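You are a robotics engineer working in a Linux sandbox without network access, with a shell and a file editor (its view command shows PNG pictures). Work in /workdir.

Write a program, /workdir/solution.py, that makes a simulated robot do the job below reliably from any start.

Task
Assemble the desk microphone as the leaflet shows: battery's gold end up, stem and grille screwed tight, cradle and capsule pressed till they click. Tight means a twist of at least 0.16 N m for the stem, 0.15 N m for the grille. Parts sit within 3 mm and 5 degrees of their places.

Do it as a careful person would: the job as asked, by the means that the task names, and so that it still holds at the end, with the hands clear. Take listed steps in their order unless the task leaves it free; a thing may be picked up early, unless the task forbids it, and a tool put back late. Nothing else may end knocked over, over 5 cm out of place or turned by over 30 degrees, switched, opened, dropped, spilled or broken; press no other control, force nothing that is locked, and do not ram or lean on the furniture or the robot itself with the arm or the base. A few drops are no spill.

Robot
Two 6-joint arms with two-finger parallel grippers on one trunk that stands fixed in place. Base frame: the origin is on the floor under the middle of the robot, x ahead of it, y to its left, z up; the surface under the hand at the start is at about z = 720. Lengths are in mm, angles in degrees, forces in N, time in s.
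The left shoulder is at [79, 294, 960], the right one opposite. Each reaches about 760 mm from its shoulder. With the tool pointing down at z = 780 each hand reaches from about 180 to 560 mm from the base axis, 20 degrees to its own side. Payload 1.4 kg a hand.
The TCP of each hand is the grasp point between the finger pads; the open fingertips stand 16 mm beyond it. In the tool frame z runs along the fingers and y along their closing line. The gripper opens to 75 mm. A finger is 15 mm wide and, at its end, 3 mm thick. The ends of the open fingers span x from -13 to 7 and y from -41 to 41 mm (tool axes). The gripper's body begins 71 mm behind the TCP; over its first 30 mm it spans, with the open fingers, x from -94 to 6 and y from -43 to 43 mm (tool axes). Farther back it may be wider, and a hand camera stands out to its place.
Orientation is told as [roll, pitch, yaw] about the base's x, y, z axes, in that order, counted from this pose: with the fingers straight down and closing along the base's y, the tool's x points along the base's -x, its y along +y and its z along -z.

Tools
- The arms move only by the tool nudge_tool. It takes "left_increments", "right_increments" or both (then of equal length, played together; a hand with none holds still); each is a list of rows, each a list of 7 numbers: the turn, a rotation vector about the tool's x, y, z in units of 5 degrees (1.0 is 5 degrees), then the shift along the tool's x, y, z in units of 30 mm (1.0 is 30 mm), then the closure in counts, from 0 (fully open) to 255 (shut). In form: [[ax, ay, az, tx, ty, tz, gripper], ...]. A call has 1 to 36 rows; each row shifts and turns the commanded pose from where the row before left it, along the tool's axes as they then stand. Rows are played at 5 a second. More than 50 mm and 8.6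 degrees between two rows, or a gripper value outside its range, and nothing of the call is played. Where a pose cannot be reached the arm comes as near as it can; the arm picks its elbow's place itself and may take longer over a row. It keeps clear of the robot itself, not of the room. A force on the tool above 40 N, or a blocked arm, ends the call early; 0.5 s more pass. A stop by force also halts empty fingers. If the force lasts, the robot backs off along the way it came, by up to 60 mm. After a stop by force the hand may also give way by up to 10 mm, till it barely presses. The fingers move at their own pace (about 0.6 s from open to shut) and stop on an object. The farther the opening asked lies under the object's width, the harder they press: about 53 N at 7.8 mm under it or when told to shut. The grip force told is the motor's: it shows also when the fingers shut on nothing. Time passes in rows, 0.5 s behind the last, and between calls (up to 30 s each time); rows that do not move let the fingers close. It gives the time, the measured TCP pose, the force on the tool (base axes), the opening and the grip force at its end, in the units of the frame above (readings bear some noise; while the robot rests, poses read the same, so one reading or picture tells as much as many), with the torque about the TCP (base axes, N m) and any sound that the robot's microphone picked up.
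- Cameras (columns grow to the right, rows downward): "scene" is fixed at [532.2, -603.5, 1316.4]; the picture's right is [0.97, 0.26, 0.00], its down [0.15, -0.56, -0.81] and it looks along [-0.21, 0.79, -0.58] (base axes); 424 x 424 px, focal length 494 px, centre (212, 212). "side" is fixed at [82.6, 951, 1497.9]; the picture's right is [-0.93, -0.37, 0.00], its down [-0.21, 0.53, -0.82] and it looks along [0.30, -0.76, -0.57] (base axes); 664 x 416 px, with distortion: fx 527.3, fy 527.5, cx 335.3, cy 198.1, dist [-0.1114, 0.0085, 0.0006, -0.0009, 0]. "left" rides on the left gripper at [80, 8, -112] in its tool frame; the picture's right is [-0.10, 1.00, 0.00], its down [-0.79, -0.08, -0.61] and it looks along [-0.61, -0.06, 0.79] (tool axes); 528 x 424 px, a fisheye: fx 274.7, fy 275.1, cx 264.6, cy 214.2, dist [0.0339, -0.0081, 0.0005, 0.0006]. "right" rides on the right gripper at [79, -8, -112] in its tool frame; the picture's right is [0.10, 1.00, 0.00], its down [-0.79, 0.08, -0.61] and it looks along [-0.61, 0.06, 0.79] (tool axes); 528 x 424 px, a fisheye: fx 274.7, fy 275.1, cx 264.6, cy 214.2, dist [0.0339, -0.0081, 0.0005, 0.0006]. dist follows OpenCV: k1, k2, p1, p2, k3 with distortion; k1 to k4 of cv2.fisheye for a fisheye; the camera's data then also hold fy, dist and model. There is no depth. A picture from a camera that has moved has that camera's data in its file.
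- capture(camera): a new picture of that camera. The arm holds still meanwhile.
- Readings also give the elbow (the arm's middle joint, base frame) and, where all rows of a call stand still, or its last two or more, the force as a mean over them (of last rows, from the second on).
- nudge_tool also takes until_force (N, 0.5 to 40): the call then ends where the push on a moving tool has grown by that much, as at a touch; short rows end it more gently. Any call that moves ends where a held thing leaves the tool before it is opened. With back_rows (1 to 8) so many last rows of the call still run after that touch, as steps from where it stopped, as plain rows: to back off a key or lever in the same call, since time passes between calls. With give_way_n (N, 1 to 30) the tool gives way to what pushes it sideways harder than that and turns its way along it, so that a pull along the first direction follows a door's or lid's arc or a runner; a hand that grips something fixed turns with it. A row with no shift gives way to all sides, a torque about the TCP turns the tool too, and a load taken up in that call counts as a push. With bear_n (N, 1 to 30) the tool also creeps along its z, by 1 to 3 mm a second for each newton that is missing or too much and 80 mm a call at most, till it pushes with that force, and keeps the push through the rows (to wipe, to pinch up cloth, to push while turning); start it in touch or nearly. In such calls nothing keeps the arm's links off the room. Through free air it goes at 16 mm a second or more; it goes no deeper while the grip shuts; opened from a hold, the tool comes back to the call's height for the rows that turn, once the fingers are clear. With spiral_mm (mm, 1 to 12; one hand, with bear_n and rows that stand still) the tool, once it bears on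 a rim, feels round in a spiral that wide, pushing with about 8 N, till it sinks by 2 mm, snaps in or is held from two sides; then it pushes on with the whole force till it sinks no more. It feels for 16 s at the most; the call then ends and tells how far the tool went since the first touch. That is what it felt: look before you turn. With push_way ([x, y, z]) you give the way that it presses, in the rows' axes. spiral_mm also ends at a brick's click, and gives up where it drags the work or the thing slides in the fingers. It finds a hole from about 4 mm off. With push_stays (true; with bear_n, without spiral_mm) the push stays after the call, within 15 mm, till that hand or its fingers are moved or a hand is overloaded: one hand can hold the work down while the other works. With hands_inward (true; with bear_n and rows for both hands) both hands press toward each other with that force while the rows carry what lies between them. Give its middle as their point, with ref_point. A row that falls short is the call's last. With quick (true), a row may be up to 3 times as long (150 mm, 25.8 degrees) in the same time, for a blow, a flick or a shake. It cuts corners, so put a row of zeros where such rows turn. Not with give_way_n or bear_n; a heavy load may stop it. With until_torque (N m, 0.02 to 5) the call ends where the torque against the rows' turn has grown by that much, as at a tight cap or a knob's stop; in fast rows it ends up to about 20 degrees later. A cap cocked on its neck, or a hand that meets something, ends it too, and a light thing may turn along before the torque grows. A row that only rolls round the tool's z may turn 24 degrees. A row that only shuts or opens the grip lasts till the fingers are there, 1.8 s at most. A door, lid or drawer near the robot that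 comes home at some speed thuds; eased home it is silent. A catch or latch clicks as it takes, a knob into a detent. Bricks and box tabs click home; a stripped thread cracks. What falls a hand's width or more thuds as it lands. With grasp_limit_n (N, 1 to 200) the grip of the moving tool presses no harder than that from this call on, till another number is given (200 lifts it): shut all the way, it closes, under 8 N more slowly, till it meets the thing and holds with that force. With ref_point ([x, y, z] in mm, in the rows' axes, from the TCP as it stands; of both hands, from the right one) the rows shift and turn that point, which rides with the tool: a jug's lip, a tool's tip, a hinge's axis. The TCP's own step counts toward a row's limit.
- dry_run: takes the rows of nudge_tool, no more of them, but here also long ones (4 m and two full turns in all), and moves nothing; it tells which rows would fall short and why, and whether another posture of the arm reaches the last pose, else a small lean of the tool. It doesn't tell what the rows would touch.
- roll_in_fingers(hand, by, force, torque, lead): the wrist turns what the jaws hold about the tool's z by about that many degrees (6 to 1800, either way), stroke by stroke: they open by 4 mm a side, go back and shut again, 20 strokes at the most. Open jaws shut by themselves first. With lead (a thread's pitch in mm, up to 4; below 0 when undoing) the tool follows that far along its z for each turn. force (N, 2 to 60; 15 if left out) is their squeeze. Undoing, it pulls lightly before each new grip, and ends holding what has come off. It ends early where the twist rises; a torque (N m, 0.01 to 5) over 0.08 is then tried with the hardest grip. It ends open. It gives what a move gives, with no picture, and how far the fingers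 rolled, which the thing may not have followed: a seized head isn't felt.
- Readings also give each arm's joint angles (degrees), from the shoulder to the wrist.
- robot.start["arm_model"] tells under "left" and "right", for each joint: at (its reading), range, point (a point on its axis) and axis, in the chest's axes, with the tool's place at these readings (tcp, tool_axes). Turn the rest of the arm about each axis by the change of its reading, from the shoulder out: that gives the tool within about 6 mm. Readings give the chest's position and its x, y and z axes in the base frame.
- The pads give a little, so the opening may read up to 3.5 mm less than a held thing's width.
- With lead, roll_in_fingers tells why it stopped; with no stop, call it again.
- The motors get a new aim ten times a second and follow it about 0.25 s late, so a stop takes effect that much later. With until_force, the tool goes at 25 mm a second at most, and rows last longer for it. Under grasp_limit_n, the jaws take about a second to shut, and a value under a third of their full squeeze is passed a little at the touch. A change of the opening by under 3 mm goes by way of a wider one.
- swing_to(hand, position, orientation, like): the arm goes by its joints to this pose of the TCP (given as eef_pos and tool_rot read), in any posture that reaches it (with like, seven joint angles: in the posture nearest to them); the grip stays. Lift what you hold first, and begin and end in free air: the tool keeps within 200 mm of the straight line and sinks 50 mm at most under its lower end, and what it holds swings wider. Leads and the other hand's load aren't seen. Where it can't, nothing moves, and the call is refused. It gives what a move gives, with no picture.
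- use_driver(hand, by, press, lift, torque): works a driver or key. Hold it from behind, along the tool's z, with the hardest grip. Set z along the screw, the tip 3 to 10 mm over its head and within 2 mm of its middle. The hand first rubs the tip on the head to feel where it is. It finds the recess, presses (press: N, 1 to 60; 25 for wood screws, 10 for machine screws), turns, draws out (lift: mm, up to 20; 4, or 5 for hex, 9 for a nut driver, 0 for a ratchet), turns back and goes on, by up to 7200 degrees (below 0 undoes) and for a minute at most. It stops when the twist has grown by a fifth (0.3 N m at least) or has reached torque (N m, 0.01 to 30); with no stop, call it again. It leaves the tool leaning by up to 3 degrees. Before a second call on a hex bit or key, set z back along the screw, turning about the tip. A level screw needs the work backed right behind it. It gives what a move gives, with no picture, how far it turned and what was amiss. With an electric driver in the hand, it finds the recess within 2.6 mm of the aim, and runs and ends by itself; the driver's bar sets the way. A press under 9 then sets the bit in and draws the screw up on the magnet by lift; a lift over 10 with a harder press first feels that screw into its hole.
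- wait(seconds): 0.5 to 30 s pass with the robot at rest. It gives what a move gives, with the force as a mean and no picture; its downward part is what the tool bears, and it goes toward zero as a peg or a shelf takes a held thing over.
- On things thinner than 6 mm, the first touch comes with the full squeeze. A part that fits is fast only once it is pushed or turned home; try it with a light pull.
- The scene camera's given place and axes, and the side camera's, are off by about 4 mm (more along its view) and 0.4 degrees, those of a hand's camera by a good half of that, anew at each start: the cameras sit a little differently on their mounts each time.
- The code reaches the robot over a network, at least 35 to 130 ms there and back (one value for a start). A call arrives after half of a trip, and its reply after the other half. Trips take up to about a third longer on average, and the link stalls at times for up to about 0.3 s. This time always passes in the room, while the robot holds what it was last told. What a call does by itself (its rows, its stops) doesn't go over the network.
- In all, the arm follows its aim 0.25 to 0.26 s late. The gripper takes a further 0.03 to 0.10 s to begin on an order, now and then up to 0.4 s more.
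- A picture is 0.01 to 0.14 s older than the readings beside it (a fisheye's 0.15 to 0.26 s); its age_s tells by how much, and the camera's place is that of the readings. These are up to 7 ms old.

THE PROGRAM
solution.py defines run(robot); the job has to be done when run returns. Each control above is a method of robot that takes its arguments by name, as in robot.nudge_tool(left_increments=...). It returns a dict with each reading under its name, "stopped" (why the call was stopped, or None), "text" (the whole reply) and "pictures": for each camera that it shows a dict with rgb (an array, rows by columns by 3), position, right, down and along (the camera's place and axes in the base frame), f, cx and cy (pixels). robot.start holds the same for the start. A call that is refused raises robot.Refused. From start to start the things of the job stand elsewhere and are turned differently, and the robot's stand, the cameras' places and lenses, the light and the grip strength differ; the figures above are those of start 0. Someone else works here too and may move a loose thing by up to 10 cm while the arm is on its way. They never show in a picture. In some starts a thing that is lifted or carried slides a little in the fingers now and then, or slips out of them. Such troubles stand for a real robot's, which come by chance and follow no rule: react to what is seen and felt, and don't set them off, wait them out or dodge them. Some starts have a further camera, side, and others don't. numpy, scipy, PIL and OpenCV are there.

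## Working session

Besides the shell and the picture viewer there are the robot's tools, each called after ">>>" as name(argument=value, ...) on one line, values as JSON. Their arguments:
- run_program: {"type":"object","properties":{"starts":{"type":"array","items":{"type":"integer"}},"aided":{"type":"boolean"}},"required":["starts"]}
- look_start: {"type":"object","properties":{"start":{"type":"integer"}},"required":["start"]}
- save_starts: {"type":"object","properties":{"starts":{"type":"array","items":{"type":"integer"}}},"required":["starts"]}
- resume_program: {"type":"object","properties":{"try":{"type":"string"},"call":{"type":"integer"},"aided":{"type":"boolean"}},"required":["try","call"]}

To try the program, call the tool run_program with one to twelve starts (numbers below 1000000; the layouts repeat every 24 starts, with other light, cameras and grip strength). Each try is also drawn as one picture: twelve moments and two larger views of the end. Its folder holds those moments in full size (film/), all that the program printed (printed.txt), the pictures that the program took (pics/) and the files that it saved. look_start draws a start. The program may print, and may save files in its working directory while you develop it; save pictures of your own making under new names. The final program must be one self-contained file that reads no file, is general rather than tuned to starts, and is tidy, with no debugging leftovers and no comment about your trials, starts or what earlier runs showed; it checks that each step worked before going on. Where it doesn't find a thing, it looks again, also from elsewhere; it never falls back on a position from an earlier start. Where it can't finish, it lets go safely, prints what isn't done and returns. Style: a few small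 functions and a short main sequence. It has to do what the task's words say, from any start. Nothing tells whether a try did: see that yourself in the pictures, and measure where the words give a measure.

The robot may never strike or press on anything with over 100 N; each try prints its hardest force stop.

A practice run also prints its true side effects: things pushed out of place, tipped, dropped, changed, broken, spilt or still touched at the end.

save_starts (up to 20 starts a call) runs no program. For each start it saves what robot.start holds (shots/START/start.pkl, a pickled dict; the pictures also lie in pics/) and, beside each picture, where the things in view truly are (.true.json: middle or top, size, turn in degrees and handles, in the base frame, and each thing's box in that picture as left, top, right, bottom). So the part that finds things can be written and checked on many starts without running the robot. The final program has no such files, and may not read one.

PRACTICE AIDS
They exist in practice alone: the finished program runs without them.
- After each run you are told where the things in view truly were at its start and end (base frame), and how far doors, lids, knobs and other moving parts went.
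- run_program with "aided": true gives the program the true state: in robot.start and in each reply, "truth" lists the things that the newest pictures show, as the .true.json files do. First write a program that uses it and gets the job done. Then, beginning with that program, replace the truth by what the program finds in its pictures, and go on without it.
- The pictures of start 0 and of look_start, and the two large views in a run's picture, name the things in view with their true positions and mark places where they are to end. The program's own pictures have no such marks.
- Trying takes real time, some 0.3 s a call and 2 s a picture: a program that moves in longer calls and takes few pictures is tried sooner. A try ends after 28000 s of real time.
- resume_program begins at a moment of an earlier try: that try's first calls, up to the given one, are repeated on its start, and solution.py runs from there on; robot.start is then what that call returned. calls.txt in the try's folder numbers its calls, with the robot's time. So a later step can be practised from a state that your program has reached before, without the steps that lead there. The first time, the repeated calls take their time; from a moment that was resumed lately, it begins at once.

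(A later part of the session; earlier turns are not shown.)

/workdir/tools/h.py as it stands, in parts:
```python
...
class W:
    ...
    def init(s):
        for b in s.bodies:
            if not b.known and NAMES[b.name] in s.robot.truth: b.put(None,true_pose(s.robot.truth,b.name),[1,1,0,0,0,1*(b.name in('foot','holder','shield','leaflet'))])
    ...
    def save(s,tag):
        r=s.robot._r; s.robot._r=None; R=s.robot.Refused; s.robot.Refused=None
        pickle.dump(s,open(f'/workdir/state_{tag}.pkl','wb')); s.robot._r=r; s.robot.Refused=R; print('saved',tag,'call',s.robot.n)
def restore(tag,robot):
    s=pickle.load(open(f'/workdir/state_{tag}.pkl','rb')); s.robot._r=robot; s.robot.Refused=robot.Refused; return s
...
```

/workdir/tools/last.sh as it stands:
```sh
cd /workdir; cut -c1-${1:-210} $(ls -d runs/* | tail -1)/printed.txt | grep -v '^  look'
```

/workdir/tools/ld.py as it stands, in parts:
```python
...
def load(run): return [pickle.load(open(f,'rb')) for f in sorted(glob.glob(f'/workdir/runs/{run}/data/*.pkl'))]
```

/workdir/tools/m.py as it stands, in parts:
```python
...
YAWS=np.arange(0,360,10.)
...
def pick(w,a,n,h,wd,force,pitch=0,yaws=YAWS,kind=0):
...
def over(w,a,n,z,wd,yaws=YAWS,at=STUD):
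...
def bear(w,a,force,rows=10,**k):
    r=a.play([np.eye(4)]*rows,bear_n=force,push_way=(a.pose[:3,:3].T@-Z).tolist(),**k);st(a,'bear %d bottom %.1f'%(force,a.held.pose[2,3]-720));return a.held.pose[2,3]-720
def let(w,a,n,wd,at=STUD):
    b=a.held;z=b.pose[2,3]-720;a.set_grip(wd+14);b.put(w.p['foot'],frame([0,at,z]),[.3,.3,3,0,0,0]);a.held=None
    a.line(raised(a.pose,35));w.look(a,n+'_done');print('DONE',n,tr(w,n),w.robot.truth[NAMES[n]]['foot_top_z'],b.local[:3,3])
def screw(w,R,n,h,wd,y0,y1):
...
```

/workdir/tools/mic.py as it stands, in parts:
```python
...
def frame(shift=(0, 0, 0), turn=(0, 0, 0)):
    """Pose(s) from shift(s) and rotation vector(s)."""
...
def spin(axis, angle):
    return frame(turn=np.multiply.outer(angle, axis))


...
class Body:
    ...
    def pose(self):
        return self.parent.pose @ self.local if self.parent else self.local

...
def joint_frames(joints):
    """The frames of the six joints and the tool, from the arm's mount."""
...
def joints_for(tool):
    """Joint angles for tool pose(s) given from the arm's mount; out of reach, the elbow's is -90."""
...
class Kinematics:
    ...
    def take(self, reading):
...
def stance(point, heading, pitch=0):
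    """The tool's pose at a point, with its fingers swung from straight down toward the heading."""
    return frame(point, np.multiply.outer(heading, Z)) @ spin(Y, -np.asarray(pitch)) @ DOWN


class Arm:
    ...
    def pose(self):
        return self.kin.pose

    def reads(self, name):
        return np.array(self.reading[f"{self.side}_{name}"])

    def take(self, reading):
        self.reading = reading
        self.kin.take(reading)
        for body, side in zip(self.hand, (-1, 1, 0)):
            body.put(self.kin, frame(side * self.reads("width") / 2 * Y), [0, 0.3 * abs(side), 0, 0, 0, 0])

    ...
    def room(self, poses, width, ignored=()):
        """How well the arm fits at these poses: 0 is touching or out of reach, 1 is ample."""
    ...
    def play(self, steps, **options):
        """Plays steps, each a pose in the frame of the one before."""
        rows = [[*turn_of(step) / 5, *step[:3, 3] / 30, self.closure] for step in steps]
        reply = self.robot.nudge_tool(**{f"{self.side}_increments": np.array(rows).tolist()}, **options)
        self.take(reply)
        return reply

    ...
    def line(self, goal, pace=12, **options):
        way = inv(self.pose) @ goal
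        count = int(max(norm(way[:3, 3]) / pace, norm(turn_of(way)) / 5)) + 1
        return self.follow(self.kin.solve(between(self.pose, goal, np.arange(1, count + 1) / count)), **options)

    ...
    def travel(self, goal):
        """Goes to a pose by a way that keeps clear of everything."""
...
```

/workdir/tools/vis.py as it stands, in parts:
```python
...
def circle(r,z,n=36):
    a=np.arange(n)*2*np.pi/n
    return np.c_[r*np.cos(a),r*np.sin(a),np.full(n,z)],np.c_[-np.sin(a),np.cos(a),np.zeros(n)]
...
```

```bash
cd /workdir; cat > solution.py <<'EOF'
import sys; sys.path.insert(0,'/workdir/tools')
from m import *
def run(robot):
    w=W(robot); w.init(); L,R=w.arms; P=w.p; rng=np.random.default_rng(1)
    L.travel(L.rest);log=[]
    for base in (stance([355,4,815],30),stance([460,-120,870],25,30)):
        R.travel(base);C=R.kin.read.copy();C0=C.copy()
        for k in range(90):
            kind=k//30
            if kind==0: T=frame(rng.normal(0,5,3))@C0
            elif kind==1: T=frame(rng.normal(0,.6,3)+[0,0,-4 if k%10 else 36])@C
            else: T=frame(rng.normal(0,4,3))@C0
            steps=[inv(C)@T]
            if kind==2:
                j=joints_for(frame(-R.kin.mount)@T);amp=np.array([.3,1.2,.5,.5,.5,.5])
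                Ps=frame(R.kin.mount)@joint_frames(j+np.outer([1,-.8,.6,-.45,.3,-.15,0],amp))[:,6]
                Ps=np.array([C,*Ps]);steps=inv(Ps[:-1])@Ps[1:]
            R.play(steps);C=T
            log.append((kind,joints_for(frame(-R.kin.mount)@C),R.kin.joints.copy(),(R.kin.read-C)[:3,3],R.reads('force')))
            if k%10==9:
                R.take(robot.wait(seconds=1.5));log.append((9,joints_for(frame(-R.kin.mount)@C),R.kin.joints.copy(),(R.kin.read-C)[:3,3],R.reads('force')))
    pickle.dump(log,open('/workdir/view/fr.pkl','wb'))
EOF
cat > tools/t15.py <<'EOF'
import pickle,numpy as np,cv2
log=pickle.load(open('/workdir/view/fr.pkl','rb'))
K=np.array([l[0] for l in log]);C=np.array([l[1] for l in log]);Q=np.array([l[2] for l in log])
im=np.full((1200,1900,3),255,np.uint8)
for j in range(4):
    y0=150+300*j
    for h in (slice(0,99),slice(99,198)):
        idx=np.arange(len(K))[h];e=(C[h,j]-Q[h,j]);e=e-np.median(e);d=np.diff(C[:,j],prepend=C[0,j])[h];m=np.diff(Q[:,j],prepend=Q[0,j])[h]
        for i,ee,dd,mm in zip(idx,e,d,m):
            x=20+i*9;cv2.circle(im,(x,int(y0-ee*120)),4,(0,0,0) if K[i]==9 else (200,200,200) if abs(mm)<.07 else (0,0,255) if mm>0 else (255,0,0),-1)
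    for v in(-1,-.5,0,.5,1): cv2.line(im,(0,int(y0-v*120)),(1900,int(y0-v*120)),(220,220,220) if v else (0,0,0))
cv2.imwrite('/workdir/view/a.png',im)
E=np.array([l[3] for l in log])
for h in (slice(0,99),slice(99,198)):
    for k in range(3): print(k,E[h][K[h]==k].mean(0).round(2),E[h][K[h]==k].std(0).round(2),(C-Q)[h][K[h]==k].std(0).round(2))
EOF
```

```text
(no output)
```

>>> run_program(starts=[23], aided=true)

```text
start 23: the program ran to its end; ended at 256 s after 202 calls; force stops 0; side effects: none; picture: runs/015_start23/film.png
truly, at the start (base frame, mm): cast foot middle [367.0, 3.0, 735.0], turned 83.0 degrees; microphone body middle [319.0, 124.0, 755.0], turned -130.0 degrees; battery middle [298.0, -140.0, 745.0], turned -166.0 degrees; foam sleeve middle [250.0, -46.0, 736.0], turned 147.0 degrees; pop shield middle [400.0, 141.0, 812.0], turned -90.0 degrees; stem middle [253.0, -109.0, 744.0], turned -69.0 degrees; shock cradle middle [342.0, 223.0, 740.0], turned -11.0 degrees; capsule middle [478.0, 34.0, 736.0], turned 166.0 degrees; grille middle [370.0, -128.0, 743.0], turned 128.0 degrees; link plug middle [410.0, 315.0, 740.0], turned -90.0 degrees; leaflet middle [572.0, -52.0, 867.0], turned -91.0 degrees; camera bracket middle [300.0, 377.0, 725.0], turned -94.0 degrees; lock pin middle [414.0, 380.0, 727.0], turned -90.0 degrees; lock pin middle [414.0, 435.0, 727.0], turned -90.0 degrees; thumb nut middle [261.0, 510.0, 733.0], turned -90.0 degrees
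truly, at the end (base frame, mm): cast foot middle [332.0, 40.0, 735.0], turned 82.0 degrees; microphone body middle [319.0, 124.0, 755.0], turned -130.0 degrees; battery middle [298.0, -140.0, 745.0], turned -166.0 degrees; foam sleeve middle [250.0, -46.0, 736.0], turned 147.0 degrees; pop shield middle [400.0, 141.0, 812.0], turned -90.0 degrees; stem middle [253.0, -109.0, 744.0], turned -69.0 degrees; shock cradle middle [342.0, 223.0, 740.0], turned -11.0 degrees; capsule middle [478.0, 34.0, 736.0], turned 166.0 degrees; grille middle [370.0, -128.0, 743.0], turned 128.0 degrees; leaflet middle [572.0, -52.0, 867.0], turned -91.0 degrees; camera bracket middle [300.0, 377.0, 725.0], turned -94.0 degrees; thumb nut middle [261.0, 510.0, 733.0], turned -90.0 degrees; lock pin middle [414.0, 380.0, 727.0], turned -90.0 degrees; lock pin middle [414.0, 435.0, 727.0], turned -90.0 degrees; link plug middle [410.0, 315.0, 740.0], turned -90.0 degrees; leaflet middle [569.0, 560.0, 867.0], turned -90.0 degrees
```

```bash
cd /workdir; python tools/t15.py
```

```text
0 [-1.14  0.75 -1.47] [1.22 1.16 2.61] [0.17 0.46 0.31 0.19 0.03 0.17]
1 [ 0.14  1.36 -0.07] [0.8  1.06 2.71] [0.1  0.47 0.49 0.24 0.03 0.12]
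2 [-0.28  1.38 -1.13] [0.88 0.97 1.16] [0.08 0.23 0.44 0.27 0.09 0.1 ]
0 [ 1.52  0.02 -1.7 ] [0.85 0.91 2.11] [0.14 0.34 0.24 0.24 0.14 0.14]
1 [1.24 0.54 1.04] [1.08 0.79 1.56] [0.13 0.19 0.24 0.15 0.06 0.13]
2 [ 1.91  0.25 -1.41] [1.07 0.77 0.9 ] [0.13 0.16 0.27 0.24 0.15 0.12]
```

View /workdir/view/a.png

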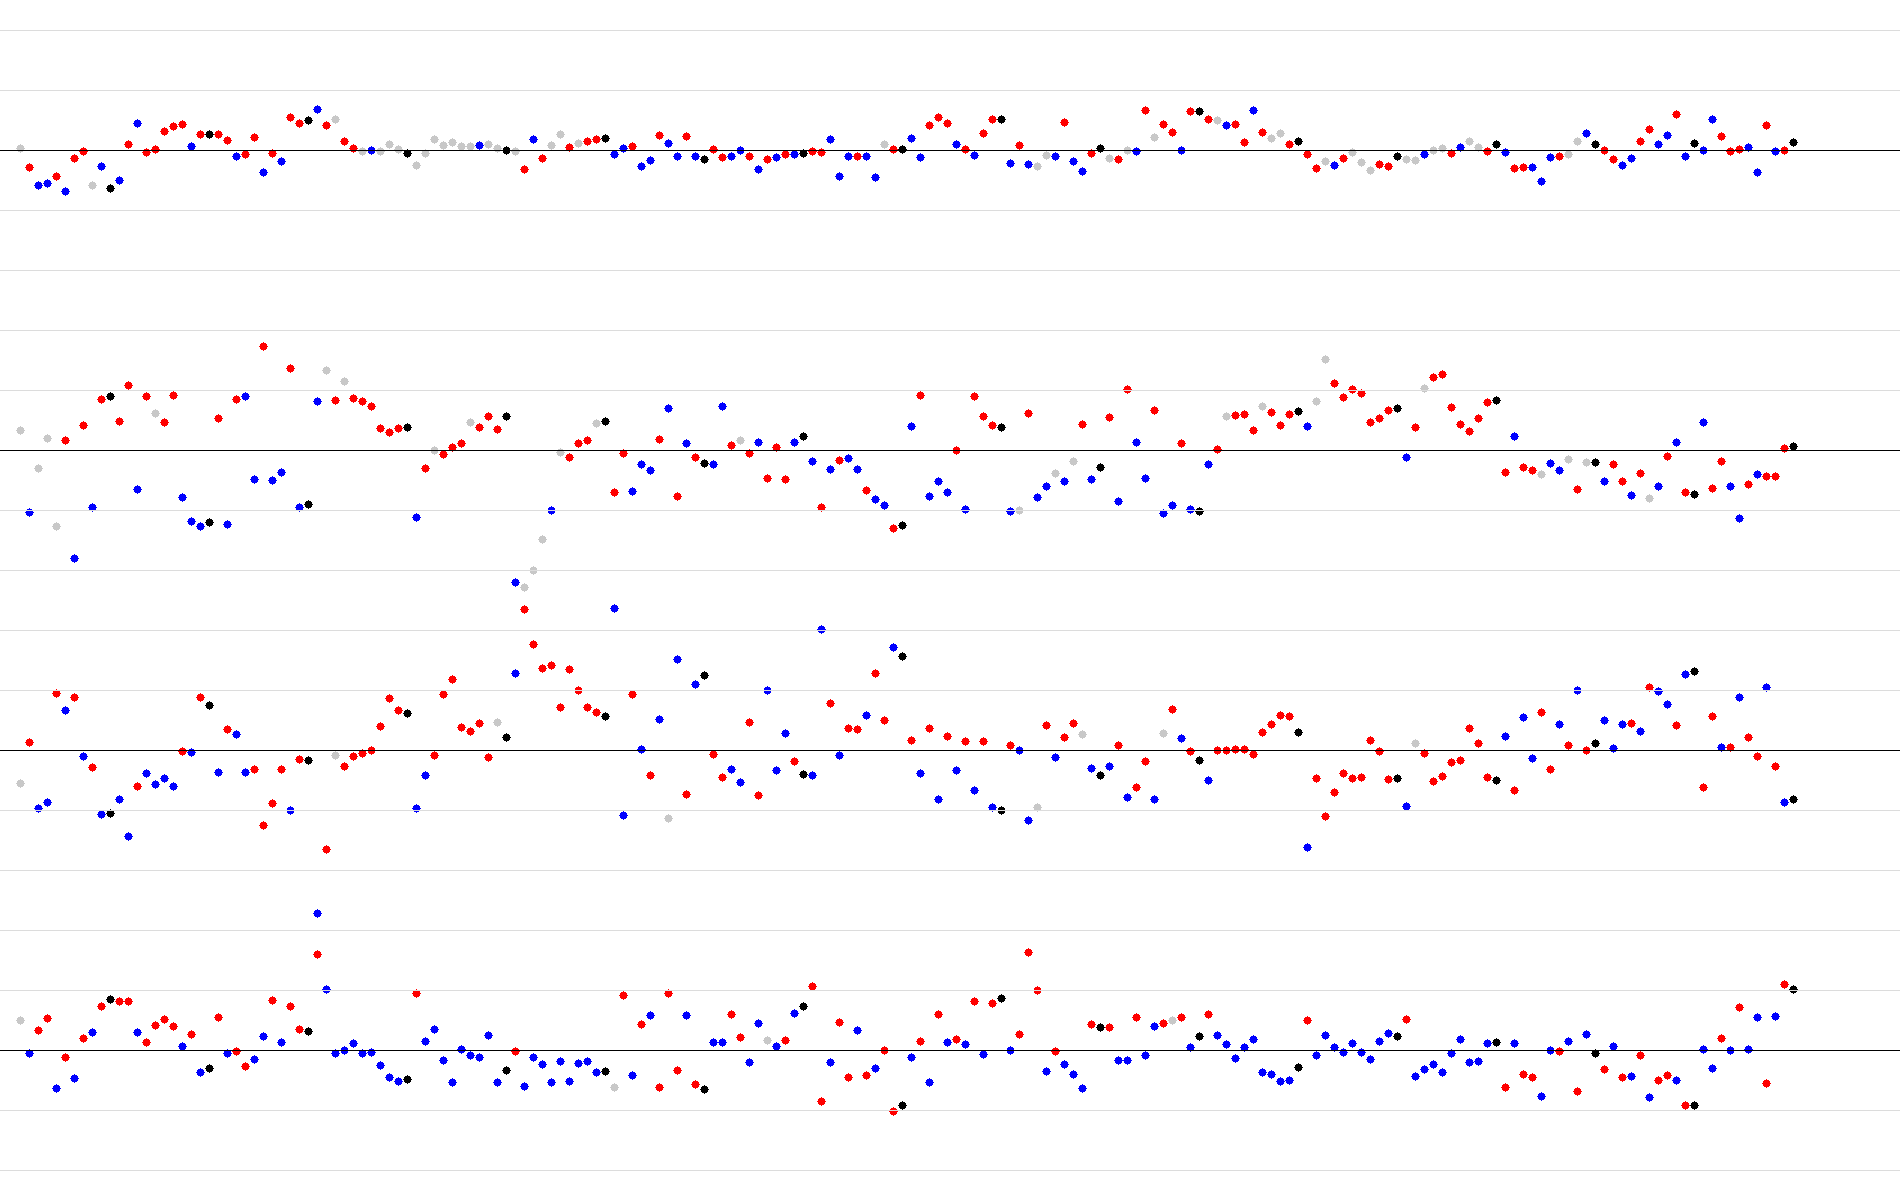

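```bash
cd /workdir; cat > solution.py <<'EOF'
import sys; sys.path.insert(0,'/workdir/tools')
from m import *
def run(robot):
    w=restore('f',robot); L,R=w.arms; P=w.p;top=71
    P['battery'].put(P['foot'],frame([0,STUD,105]),[.2,.2,.3,0,0,0])
    b=P['capsule']
    res=[(a.room(b.pose@spin(Z,YAWS)@stance(27*Z,0,p),46,[b]).max(),a.side,p) for a in w.arms for p in(0,15,30,40,-15,-30)];print(res)
    _,s,p=max(res,key=lambda r:r[0]-abs(r[2])/200);a=L if s=='left' else R
    pick(w,a,'capsule',27,26,200,p);over(w,a,'capsule',157,26);w.save('g')
    for f in(3,6,10,15,20): z=bear(w,a,f,6)
    print({k:v for k,v in a.reading.items() if not k.startswith(('left','right','text','truth'))})
    if z>150: return
    let(w,a,'capsule',26);w.save('h');top=P['capsule'].local[2,3]+32
    pick(w,R,'sleeve',24,35,15,-15);over(w,R,'sleeve',top,35);w.save('i')
    for f in(2,5,10): z=bear(w,R,f,10)
    if z>top-10: return
    let(w,R,'sleeve',35);w.save('j');top=P['sleeve'].local[2,3]+32
    pick(w,R,'grille',32,44,40);over(w,R,'grille',top,44);w.save('k')
    for f in(3,6): z=bear(w,R,f,14)
    if z>top-20: return
    let(w,R,'grille',44);w.save('l')
    screw(w,R,'grille',28,44,100,-60);w.save('m')
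EOF
```

```text
(no output)
```

>>> resume_program(try="014_start23", call=179, aided=true)

```text
start 23: the program ran to its end; ended at 707 s after 193 calls; force stops 0; side effects: none; picture: runs/016_start23/film.png
truly, at the start (base frame, mm): cast foot middle [367.0, 3.0, 735.0], turned 83.0 degrees; microphone body middle [319.0, 124.0, 755.0], turned -130.0 degrees; battery middle [298.0, -140.0, 745.0], turned -166.0 degrees; foam sleeve middle [250.0, -46.0, 736.0], turned 147.0 degrees; pop shield middle [400.0, 141.0, 812.0], turned -90.0 degrees; stem middle [253.0, -109.0, 744.0], turned -69.0 degrees; shock cradle middle [342.0, 223.0, 740.0], turned -11.0 degrees; capsule middle [478.0, 34.0, 736.0], turned 166.0 degrees; grille middle [370.0, -128.0, 743.0], turned 128.0 degrees; link plug middle [410.0, 315.0, 740.0], turned -90.0 degrees; leaflet middle [572.0, -52.0, 867.0], turned -91.0 degrees; camera bracket middle [300.0, 377.0, 725.0], turned -94.0 degrees; lock pin middle [414.0, 380.0, 727.0], turned -90.0 degrees; lock pin middle [414.0, 435.0, 727.0], turned -90.0 degrees; thumb nut middle [261.0, 510.0, 733.0], turned -90.0 degrees
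truly, at the end (base frame, mm): cast foot middle [367.0, 4.0, 735.0], turned 81.0 degrees; microphone body middle [356.0, 6.0, 827.0], turned 137.0 degrees; battery middle [356.0, 6.0, 850.0], turned -44.0 degrees; foam sleeve middle [356.0, 6.0, 878.0], turned 153.0 degrees; pop shield middle [393.0, 141.0, 812.0], turned -90.0 degrees; stem middle [356.0, 6.0, 762.0], turned -10.0 degrees; shock cradle middle [356.0, 6.0, 795.0], turned -149.0 degrees; capsule middle [356.0, 6.0, 872.0], turned -131.0 degrees; grille middle [356.0, 6.0, 877.0], turned -27.0 degrees; leaflet middle [572.0, -52.0, 867.0], turned -91.0 degrees; camera bracket middle [300.0, 377.0, 725.0], turned -94.0 degrees; lock pin middle [414.0, 380.0, 727.0], turned -90.0 degrees; lock pin middle [414.0, 435.0, 727.0], turned -90.0 degrees; link plug middle [410.0, 315.0, 740.0], turned -90.0 degrees; leaflet middle [569.0, 560.0, 867.0], turned -90.0 degrees
] hand:0.76/0.80 hand:0.91/0.88 foot:0.80/0.98 hold:0.79/0.95 slee:0.75/0.60 body:0.59/0.36 crad:0.54/0.46 gril:0.75/0.84 shie:0.79/0.77 leaf:0.73/0.97
  look 51 grille_near jump [-0.13 -0.04  0.21] hand:0.76/0.83 hand:0.90/0.91 foot:0.81/0.96 hold:0.79/0.96 slee:0.73/0.60 body:0.59/0.41 crad:0.53/0.42 gril:0.75/0.85 shie:0.79/0.79 leaf:0.74/1.00
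  err [ 1.74  0.98 -0.99] [-0.73  1.15 -2.57] [0.57 0.98 0.42] [ 0.9 -0.2  1.7] [-0.98 -0.43 -2.21]
  truth ([356.0, 5.0, 918.0], -9.0, 0) est [355.83   3.94 895.8 ] aim [355.54   4.96 895.01] ([367.0, 4.0, 735.0], 81.0, 0)
saved k call 266
bear 3 bottom 142.5 t 455.1 pos [356.99   4.22 891.96] F [1.4, 0.8, 3.9] T [-0.09, 0.11, -0.01] w 42.8 g 32.6 []
bear 6 bottom 136.3 t 458.5 pos [356.16   3.97 885.85] F [1.6, 2.1, 6.3] T [-0.25, 0.1, -0.03] w 42.8 g 32.6 []
  look 52 grille_done jump [ 0.29 -0.46  0.08] hand:0.83/0.91 hand:0.85/0.94 foot:0.81/0.96 hold:0.79/0.95 body:0.81/0.91 crad:0.56/0.40 gril:0.61/0.75 shie:0.80/0.80 leaf:0.74/1.00
DONE grille ([356.0, 6.0, 880.0], -8.0, 0) [856.0, 903.0] [  0.14  11.59 137.64]
saved l call 271
0 0.11 ([355.0, 5.0, 879.0], -168.0, 0) ([356.0, 5.0, 827.0], 170.0, 0) -118.0 81.0 []
1 0.09 ([355.0, 6.0, 879.0], 33.0, 0) ([355.0, 6.0, 827.0], 163.0, 0) -118.0 81.0 []
2 0.1 ([355.0, 5.0, 879.0], -127.0, 0) ([355.0, 5.0, 827.0], 150.0, 0) -118.0 81.0 []
3 0.09 ([355.0, 6.0, 878.0], 74.0, 0) ([355.0, 6.0, 827.0], 146.0, 0) -118.0 81.0 []
4 0.13 ([355.0, 5.0, 878.0], -86.0, 0) ([355.0, 5.0, 827.0], 128.0, 0) -118.0 81.0 []
5 0.11 ([355.0, 6.0, 877.0], 113.0, 0) ([355.0, 6.0, 827.0], 117.0, 0) -118.0 81.0 []
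6 0.06 ([356.0, 5.0, 877.0], -46.0, 0) ([356.0, 5.0, 827.0], 105.0, 0) -118.0 81.0 []
7 0.16 ([356.0, 5.0, 877.0], 155.0, 0) ([356.0, 6.0, 827.0], -42.0, 0) -122.0 81.0 []
8 0.15 ([356.0, 5.0, 877.0], -4.0, 1) ([356.0, 6.0, 827.0], 160.0, 0) -125.0 81.0 []
9 0.0 ([356.0, 6.0, 877.0], -163.0, 0) ([356.0, 6.0, 827.0], 1.0, 0) -129.0 81.0 []
10 0.12 ([356.0, 5.0, 877.0], 38.0, 1) ([356.0, 5.0, 827.0], -158.0, 1) -132.0 81.0 []
11 0.11 ([356.0, 5.0, 877.0], -116.0, 1) ([356.0, 6.0, 827.0], 48.0, 1) -135.0 81.0 []
12 0.11 ([356.0, 5.0, 877.0], 85.0, 1) ([356.0, 6.0, 827.0], -111.0, 1) -141.0 81.0 []
13 0.12 ([355.0, 5.0, 877.0], -73.0, 0) ([356.0, 6.0, 827.0], 91.0, 0) -145.0 81.0 []
14 0.11 ([355.0, 5.0, 877.0], 130.0, 1) ([356.0, 6.0, 827.0], -66.0, 1) -147.0 81.0 []
15 0.17 ([355.0, 5.0, 877.0], -27.0, 1) ([356.0, 6.0, 827.0], 137.0, 1) -149.0 81.0 []
strokes 16
saved m call 372
```

```bash
sh /workdir/tools/last.sh 260
```

```text
[(np.float64(0.0), 'left', 0), (np.float64(0.0), 'left', 15), (np.float64(0.0), 'left', 30), (np.float64(0.0), 'left', 40), (np.float64(0.0), 'left', -15), (np.float64(0.0), 'left', -30), (np.float64(0.0), 'right', 0), (np.float64(0.021029301689384047), 'right
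capsule room 0.39212628175548736
shut t 344.1 pos [476.93  33.83 747.45] F [1.3, 1.9, 0.4] T [-0.07, 0.07, 0.04] w 24.5 g 55.2 []
   miss [ 0.11  0.04 -0.69] [-0.06  0.06 -0.33]
in hand [-0.62 -0.19  0.22] [-0.05 -0.08  0.04] ([475.0, 32.0, 757.0], 166.0, 1)
room 1.0
  err [ 1.4  -0.32  1.66] [-1.01  1.58 -0.75] [ 0.68 -0.95 -0.15] [-0.01  0.3  -0.26] [-0.54  0.41  0.89]
  truth ([355.0, 6.0, 897.0], -88.0, 0) est [355.07   4.4  880.89] aim [355.54   4.88 877.  ] ([367.0, 4.0, 735.0], 81.0, 0)
saved g call 205
bear 3 bottom 144.2 t 366.5 pos [355.94   5.78 891.68] F [-0.3, 0.5, 0.8] T [-0.02, 0.01, -0.01] w 24.5 g 54.8 []
bear 6 bottom 141.9 t 368.2 pos [357.25   8.1  889.43] F [-0.9, -0.7, 5.3] T [-0.16, 0.11, -0.05] w 24.5 g 55.1 []
bear 10 bottom 141.3 t 370.0 pos [357.91  10.21 888.78] F [-2.0, -3.8, 9.9] T [-0.21, 0.11, 0.0] w 24.5 g 55.0 []
bear 15 bottom 140.3 t 371.7 pos [358.52  11.21 887.79] F [-2.8, -6.3, 15.2] T [-0.35, 0.21, 0.02] w 24.5 g 54.6 []
bear 20 bottom 139.8 t 373.5 pos [359.73  13.42 887.31] F [-4.9, -8.6, 17.7] T [-0.32, 0.24, 0.0] w 24.5 g 54.5 []
{'stopped': None, 't': 373.5, 'chest position': [-0.4, -0.2, 959.8], 'chest axes': [[1.0, 0.0, 0.0004], [0.0, 1.0, 0.0002], [-0.0004, -0.0002, 1.0]], 'pictures': {}}
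DONE capsule ([355.0, 5.0, 874.0], -94.0, 0) [858.0, 890.0] [ -0.15  11.85 137.7 ]
saved h call 213
sleeve room 1.0
shut t 393.7 pos [249.9  -47.78 742.64] F [-0.3, 0.1, 0.6] T [0.0, 0.01, -0.02] w 34.0 g 15.3 []
   miss [0.7  0.23 1.6 ] [-0.09 -0.27 -0.17]
in hand [ 0.8  -0.04  1.72] [-0.04  0.06 -0.01] ([250.0, -48.0, 764.0], 147.0, 1)
room 1.0
  err [-0.2  -1.13 -1.52] [-0.4  -0.16  1.37] [ 0.13  0.44 -2.9 ] [-0.61 -0.36  0.62] [-1.04 -0.14 -0.68]
  truth ([356.0, 4.0, 907.0], -168.0, 0) est [355.52   3.87 892.02] aim [355.52   4.92 889.7 ] ([367.0, 4.0, 735.0], 81.0, 0)
saved i call 236
bear 2 bottom 166.9 t 410.2 pos [358.31   3.51 907.87] F [0.4, 2.0, 4.5] T [-0.01, 0.05, 0.03] w 34.0 g 15.0 ['heard: snap']
bear 5 bottom 142.9 t 412.8 pos [357.86   4.01 883.92] F [-0.7, 1.4, 2.7] T [0.02, 0.15, 0.02] w 34.0 g 14.9 []
bear 10 bottom 141.1 t 415.3 pos [358.77   3.4  882.08] F [-1.8, 0.6, 7.8] T [-0.12, 0.28, 0.02] w 34.0 g 14.9 []
DONE sleeve ([357.0, 5.0, 878.0], -168.0, 0) [862.0, 894.0] [ -0.32  10.92 143.01]
saved j call 242
grille room 0.6260776510857576
shut t 432.7 pos [ 368.63 -128.82  749.47] F [-1.6, -0.2, 0.6] T [-0.01, 0.0, 0.0] w 42.8 g 32.3 []
   miss [0.3  1.21 2.53] [-0.26  0.25  0.04]
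in hand [-0.36  0.04  0.27] [-0.15 -0.2   0.  ] ([368.0, -129.0, 769.0], 128.0, 1)
room 1.0
  err [ 1.74  0.98 -0.99] [-0.73  1.15 -2.57] [0.57 0.98 0.42] [ 0.9 -0.2  1.7] [-0.98 -0.43 -2.21]
  truth ([356.0, 5.0, 918.0], -9.0, 0) est [355.83   3.94 895.8 ] aim [355.54   4.96 895.01] ([367.0, 4.0, 735.0], 81.0, 0)
saved k call 266
bear 3 bottom 142.5 t 455.1 pos [356.99   4.22 891.96] F [1.4, 0.8, 3.9] T [-0.09, 0.11, -0.01] w 42.8 g 32.6 []
bear 6 bottom 136.3 t 458.5 pos [356.16   3.97 885.85] F [1.6, 2.1, 6.3] T [-0.25, 0.1, -0.03] w 42.8 g 32.6 []
DONE grille ([356.0, 6.0, 880.0], -8.0, 0) [856.0, 903.0] [  0.14  11.59 137.64]
saved l call 271
0 0.11 ([355.0, 5.0, 879.0], -168.0, 0) ([356.0, 5.0, 827.0], 170.0, 0) -118.0 81.0 []
1 0.09 ([355.0, 6.0, 879.0], 33.0, 0) ([355.0, 6.0, 827.0], 163.0, 0) -118.0 81.0 []
2 0.1 ([355.0, 5.0, 879.0], -127.0, 0) ([355.0, 5.0, 827.0], 150.0, 0) -118.0 81.0 []
3 0.09 ([355.0, 6.0, 878.0], 74.0, 0) ([355.0, 6.0, 827.0], 146.0, 0) -118.0 81.0 []
4 0.13 ([355.0, 5.0, 878.0], -86.0, 0) ([355.0, 5.0, 827.0], 128.0, 0) -118.0 81.0 []
5 0.11 ([355.0, 6.0, 877.0], 113.0, 0) ([355.0, 6.0, 827.0], 117.0, 0) -118.0 81.0 []
6 0.06 ([356.0, 5.0, 877.0], -46.0, 0) ([356.0, 5.0, 827.0], 105.0, 0) -118.0 81.0 []
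7 0.16 ([356.0, 5.0, 877.0], 155.0, 0) ([356.0, 6.0, 827.0], -42.0, 0) -122.0 81.0 []
8 0.15 ([356.0, 5.0, 877.0], -4.0, 1) ([356.0, 6.0, 827.0], 160.0, 0) -125.0 81.0 []
9 0.0 ([356.0, 6.0, 877.0], -163.0, 0) ([356.0, 6.0, 827.0], 1.0, 0) -129.0 81.0 []
10 0.12 ([356.0, 5.0, 877.0], 38.0, 1) ([356.0, 5.0, 827.0], -158.0, 1) -132.0 81.0 []
11 0.11 ([356.0, 5.0, 877.0], -116.0, 1) ([356.0, 6.0, 827.0], 48.0, 1) -135.0 81.0 []
12 0.11 ([356.0, 5.0, 877.0], 85.0, 1) ([356.0, 6.0, 827.0], -111.0, 1) -141.0 81.0 []
13 0.12 ([355.0, 5.0, 877.0], -73.0, 0) ([356.0, 6.0, 827.0], 91.0, 0) -145.0 81.0 []
14 0.11 ([355.0, 5.0, 877.0], 130.0, 1) ([356.0, 6.0, 827.0], -66.0, 1) -147.0 81.0 []
15 0.17 ([355.0, 5.0, 877.0], -27.0, 1) ([356.0, 6.0, 827.0], 137.0, 1) -149.0 81.0 []
strokes 16
saved m call 372
```

```bash
cd /workdir; ls; ls src tools runs; wc -l src/*.py tools/*.py
```

```text
pics
runs
shots
solution.py
src
start0
state_a.pkl
state_b.pkl
state_c.pkl
state_d.pkl
state_e.pkl
state_f.pkl
state_g.pkl
state_h.pkl
state_i.pkl
state_j.pkl
state_k.pkl
state_l.pkl
state_m.pkl
tools
view
runs:
002_start1
004_start7
005_start18
005_start23
005_start4
006_start23
007_start23
008_start23
009_start23
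010_start23
011_start23
012_start23
013_start23
014_start23
015_start23
016_start23

src:
a_geom.py
b_vision.py
c_arm.py
d_move.py

tools:
__pycache__
ba.py
build.sh
dev.py
h.py
kin.py
last.sh
ld.py
m.py
mic.py
mont.py
replay.py
summ.py
t1.py
t10.py
t11.py
t12.py
t13.py
t14.py
t15.py
t2.py
t3.py
t4.py
t5.py
t6.py
t7.py
t8.py
t9.py
vis.py
   197 src/a_geom.py
   204 src/b_vision.py
   100 src/c_arm.py
   179 src/d_move.py
    75 tools/ba.py
    29 tools/dev.py
    41 tools/h.py
    31 tools/kin.py
     4 tools/ld.py
    44 tools/m.py
   680 tools/mic.py
    15 tools/mont.py
    35 tools/replay.py
    12 tools/summ.py
    27 tools/t1.py
    47 tools/t10.py
    21 tools/t11.py
    37 tools/t12.py
    53 tools/t13.py
    15 tools/t14.py
    15 tools/t15.py
    15 tools/t2.py
    16 tools/t3.py
    32 tools/t4.py
    21 tools/t5.py
    36 tools/t6.py
    16 tools/t7.py
    13 tools/t8.py
    45 tools/t9.py
    94 tools/vis.py
  2149 total
```

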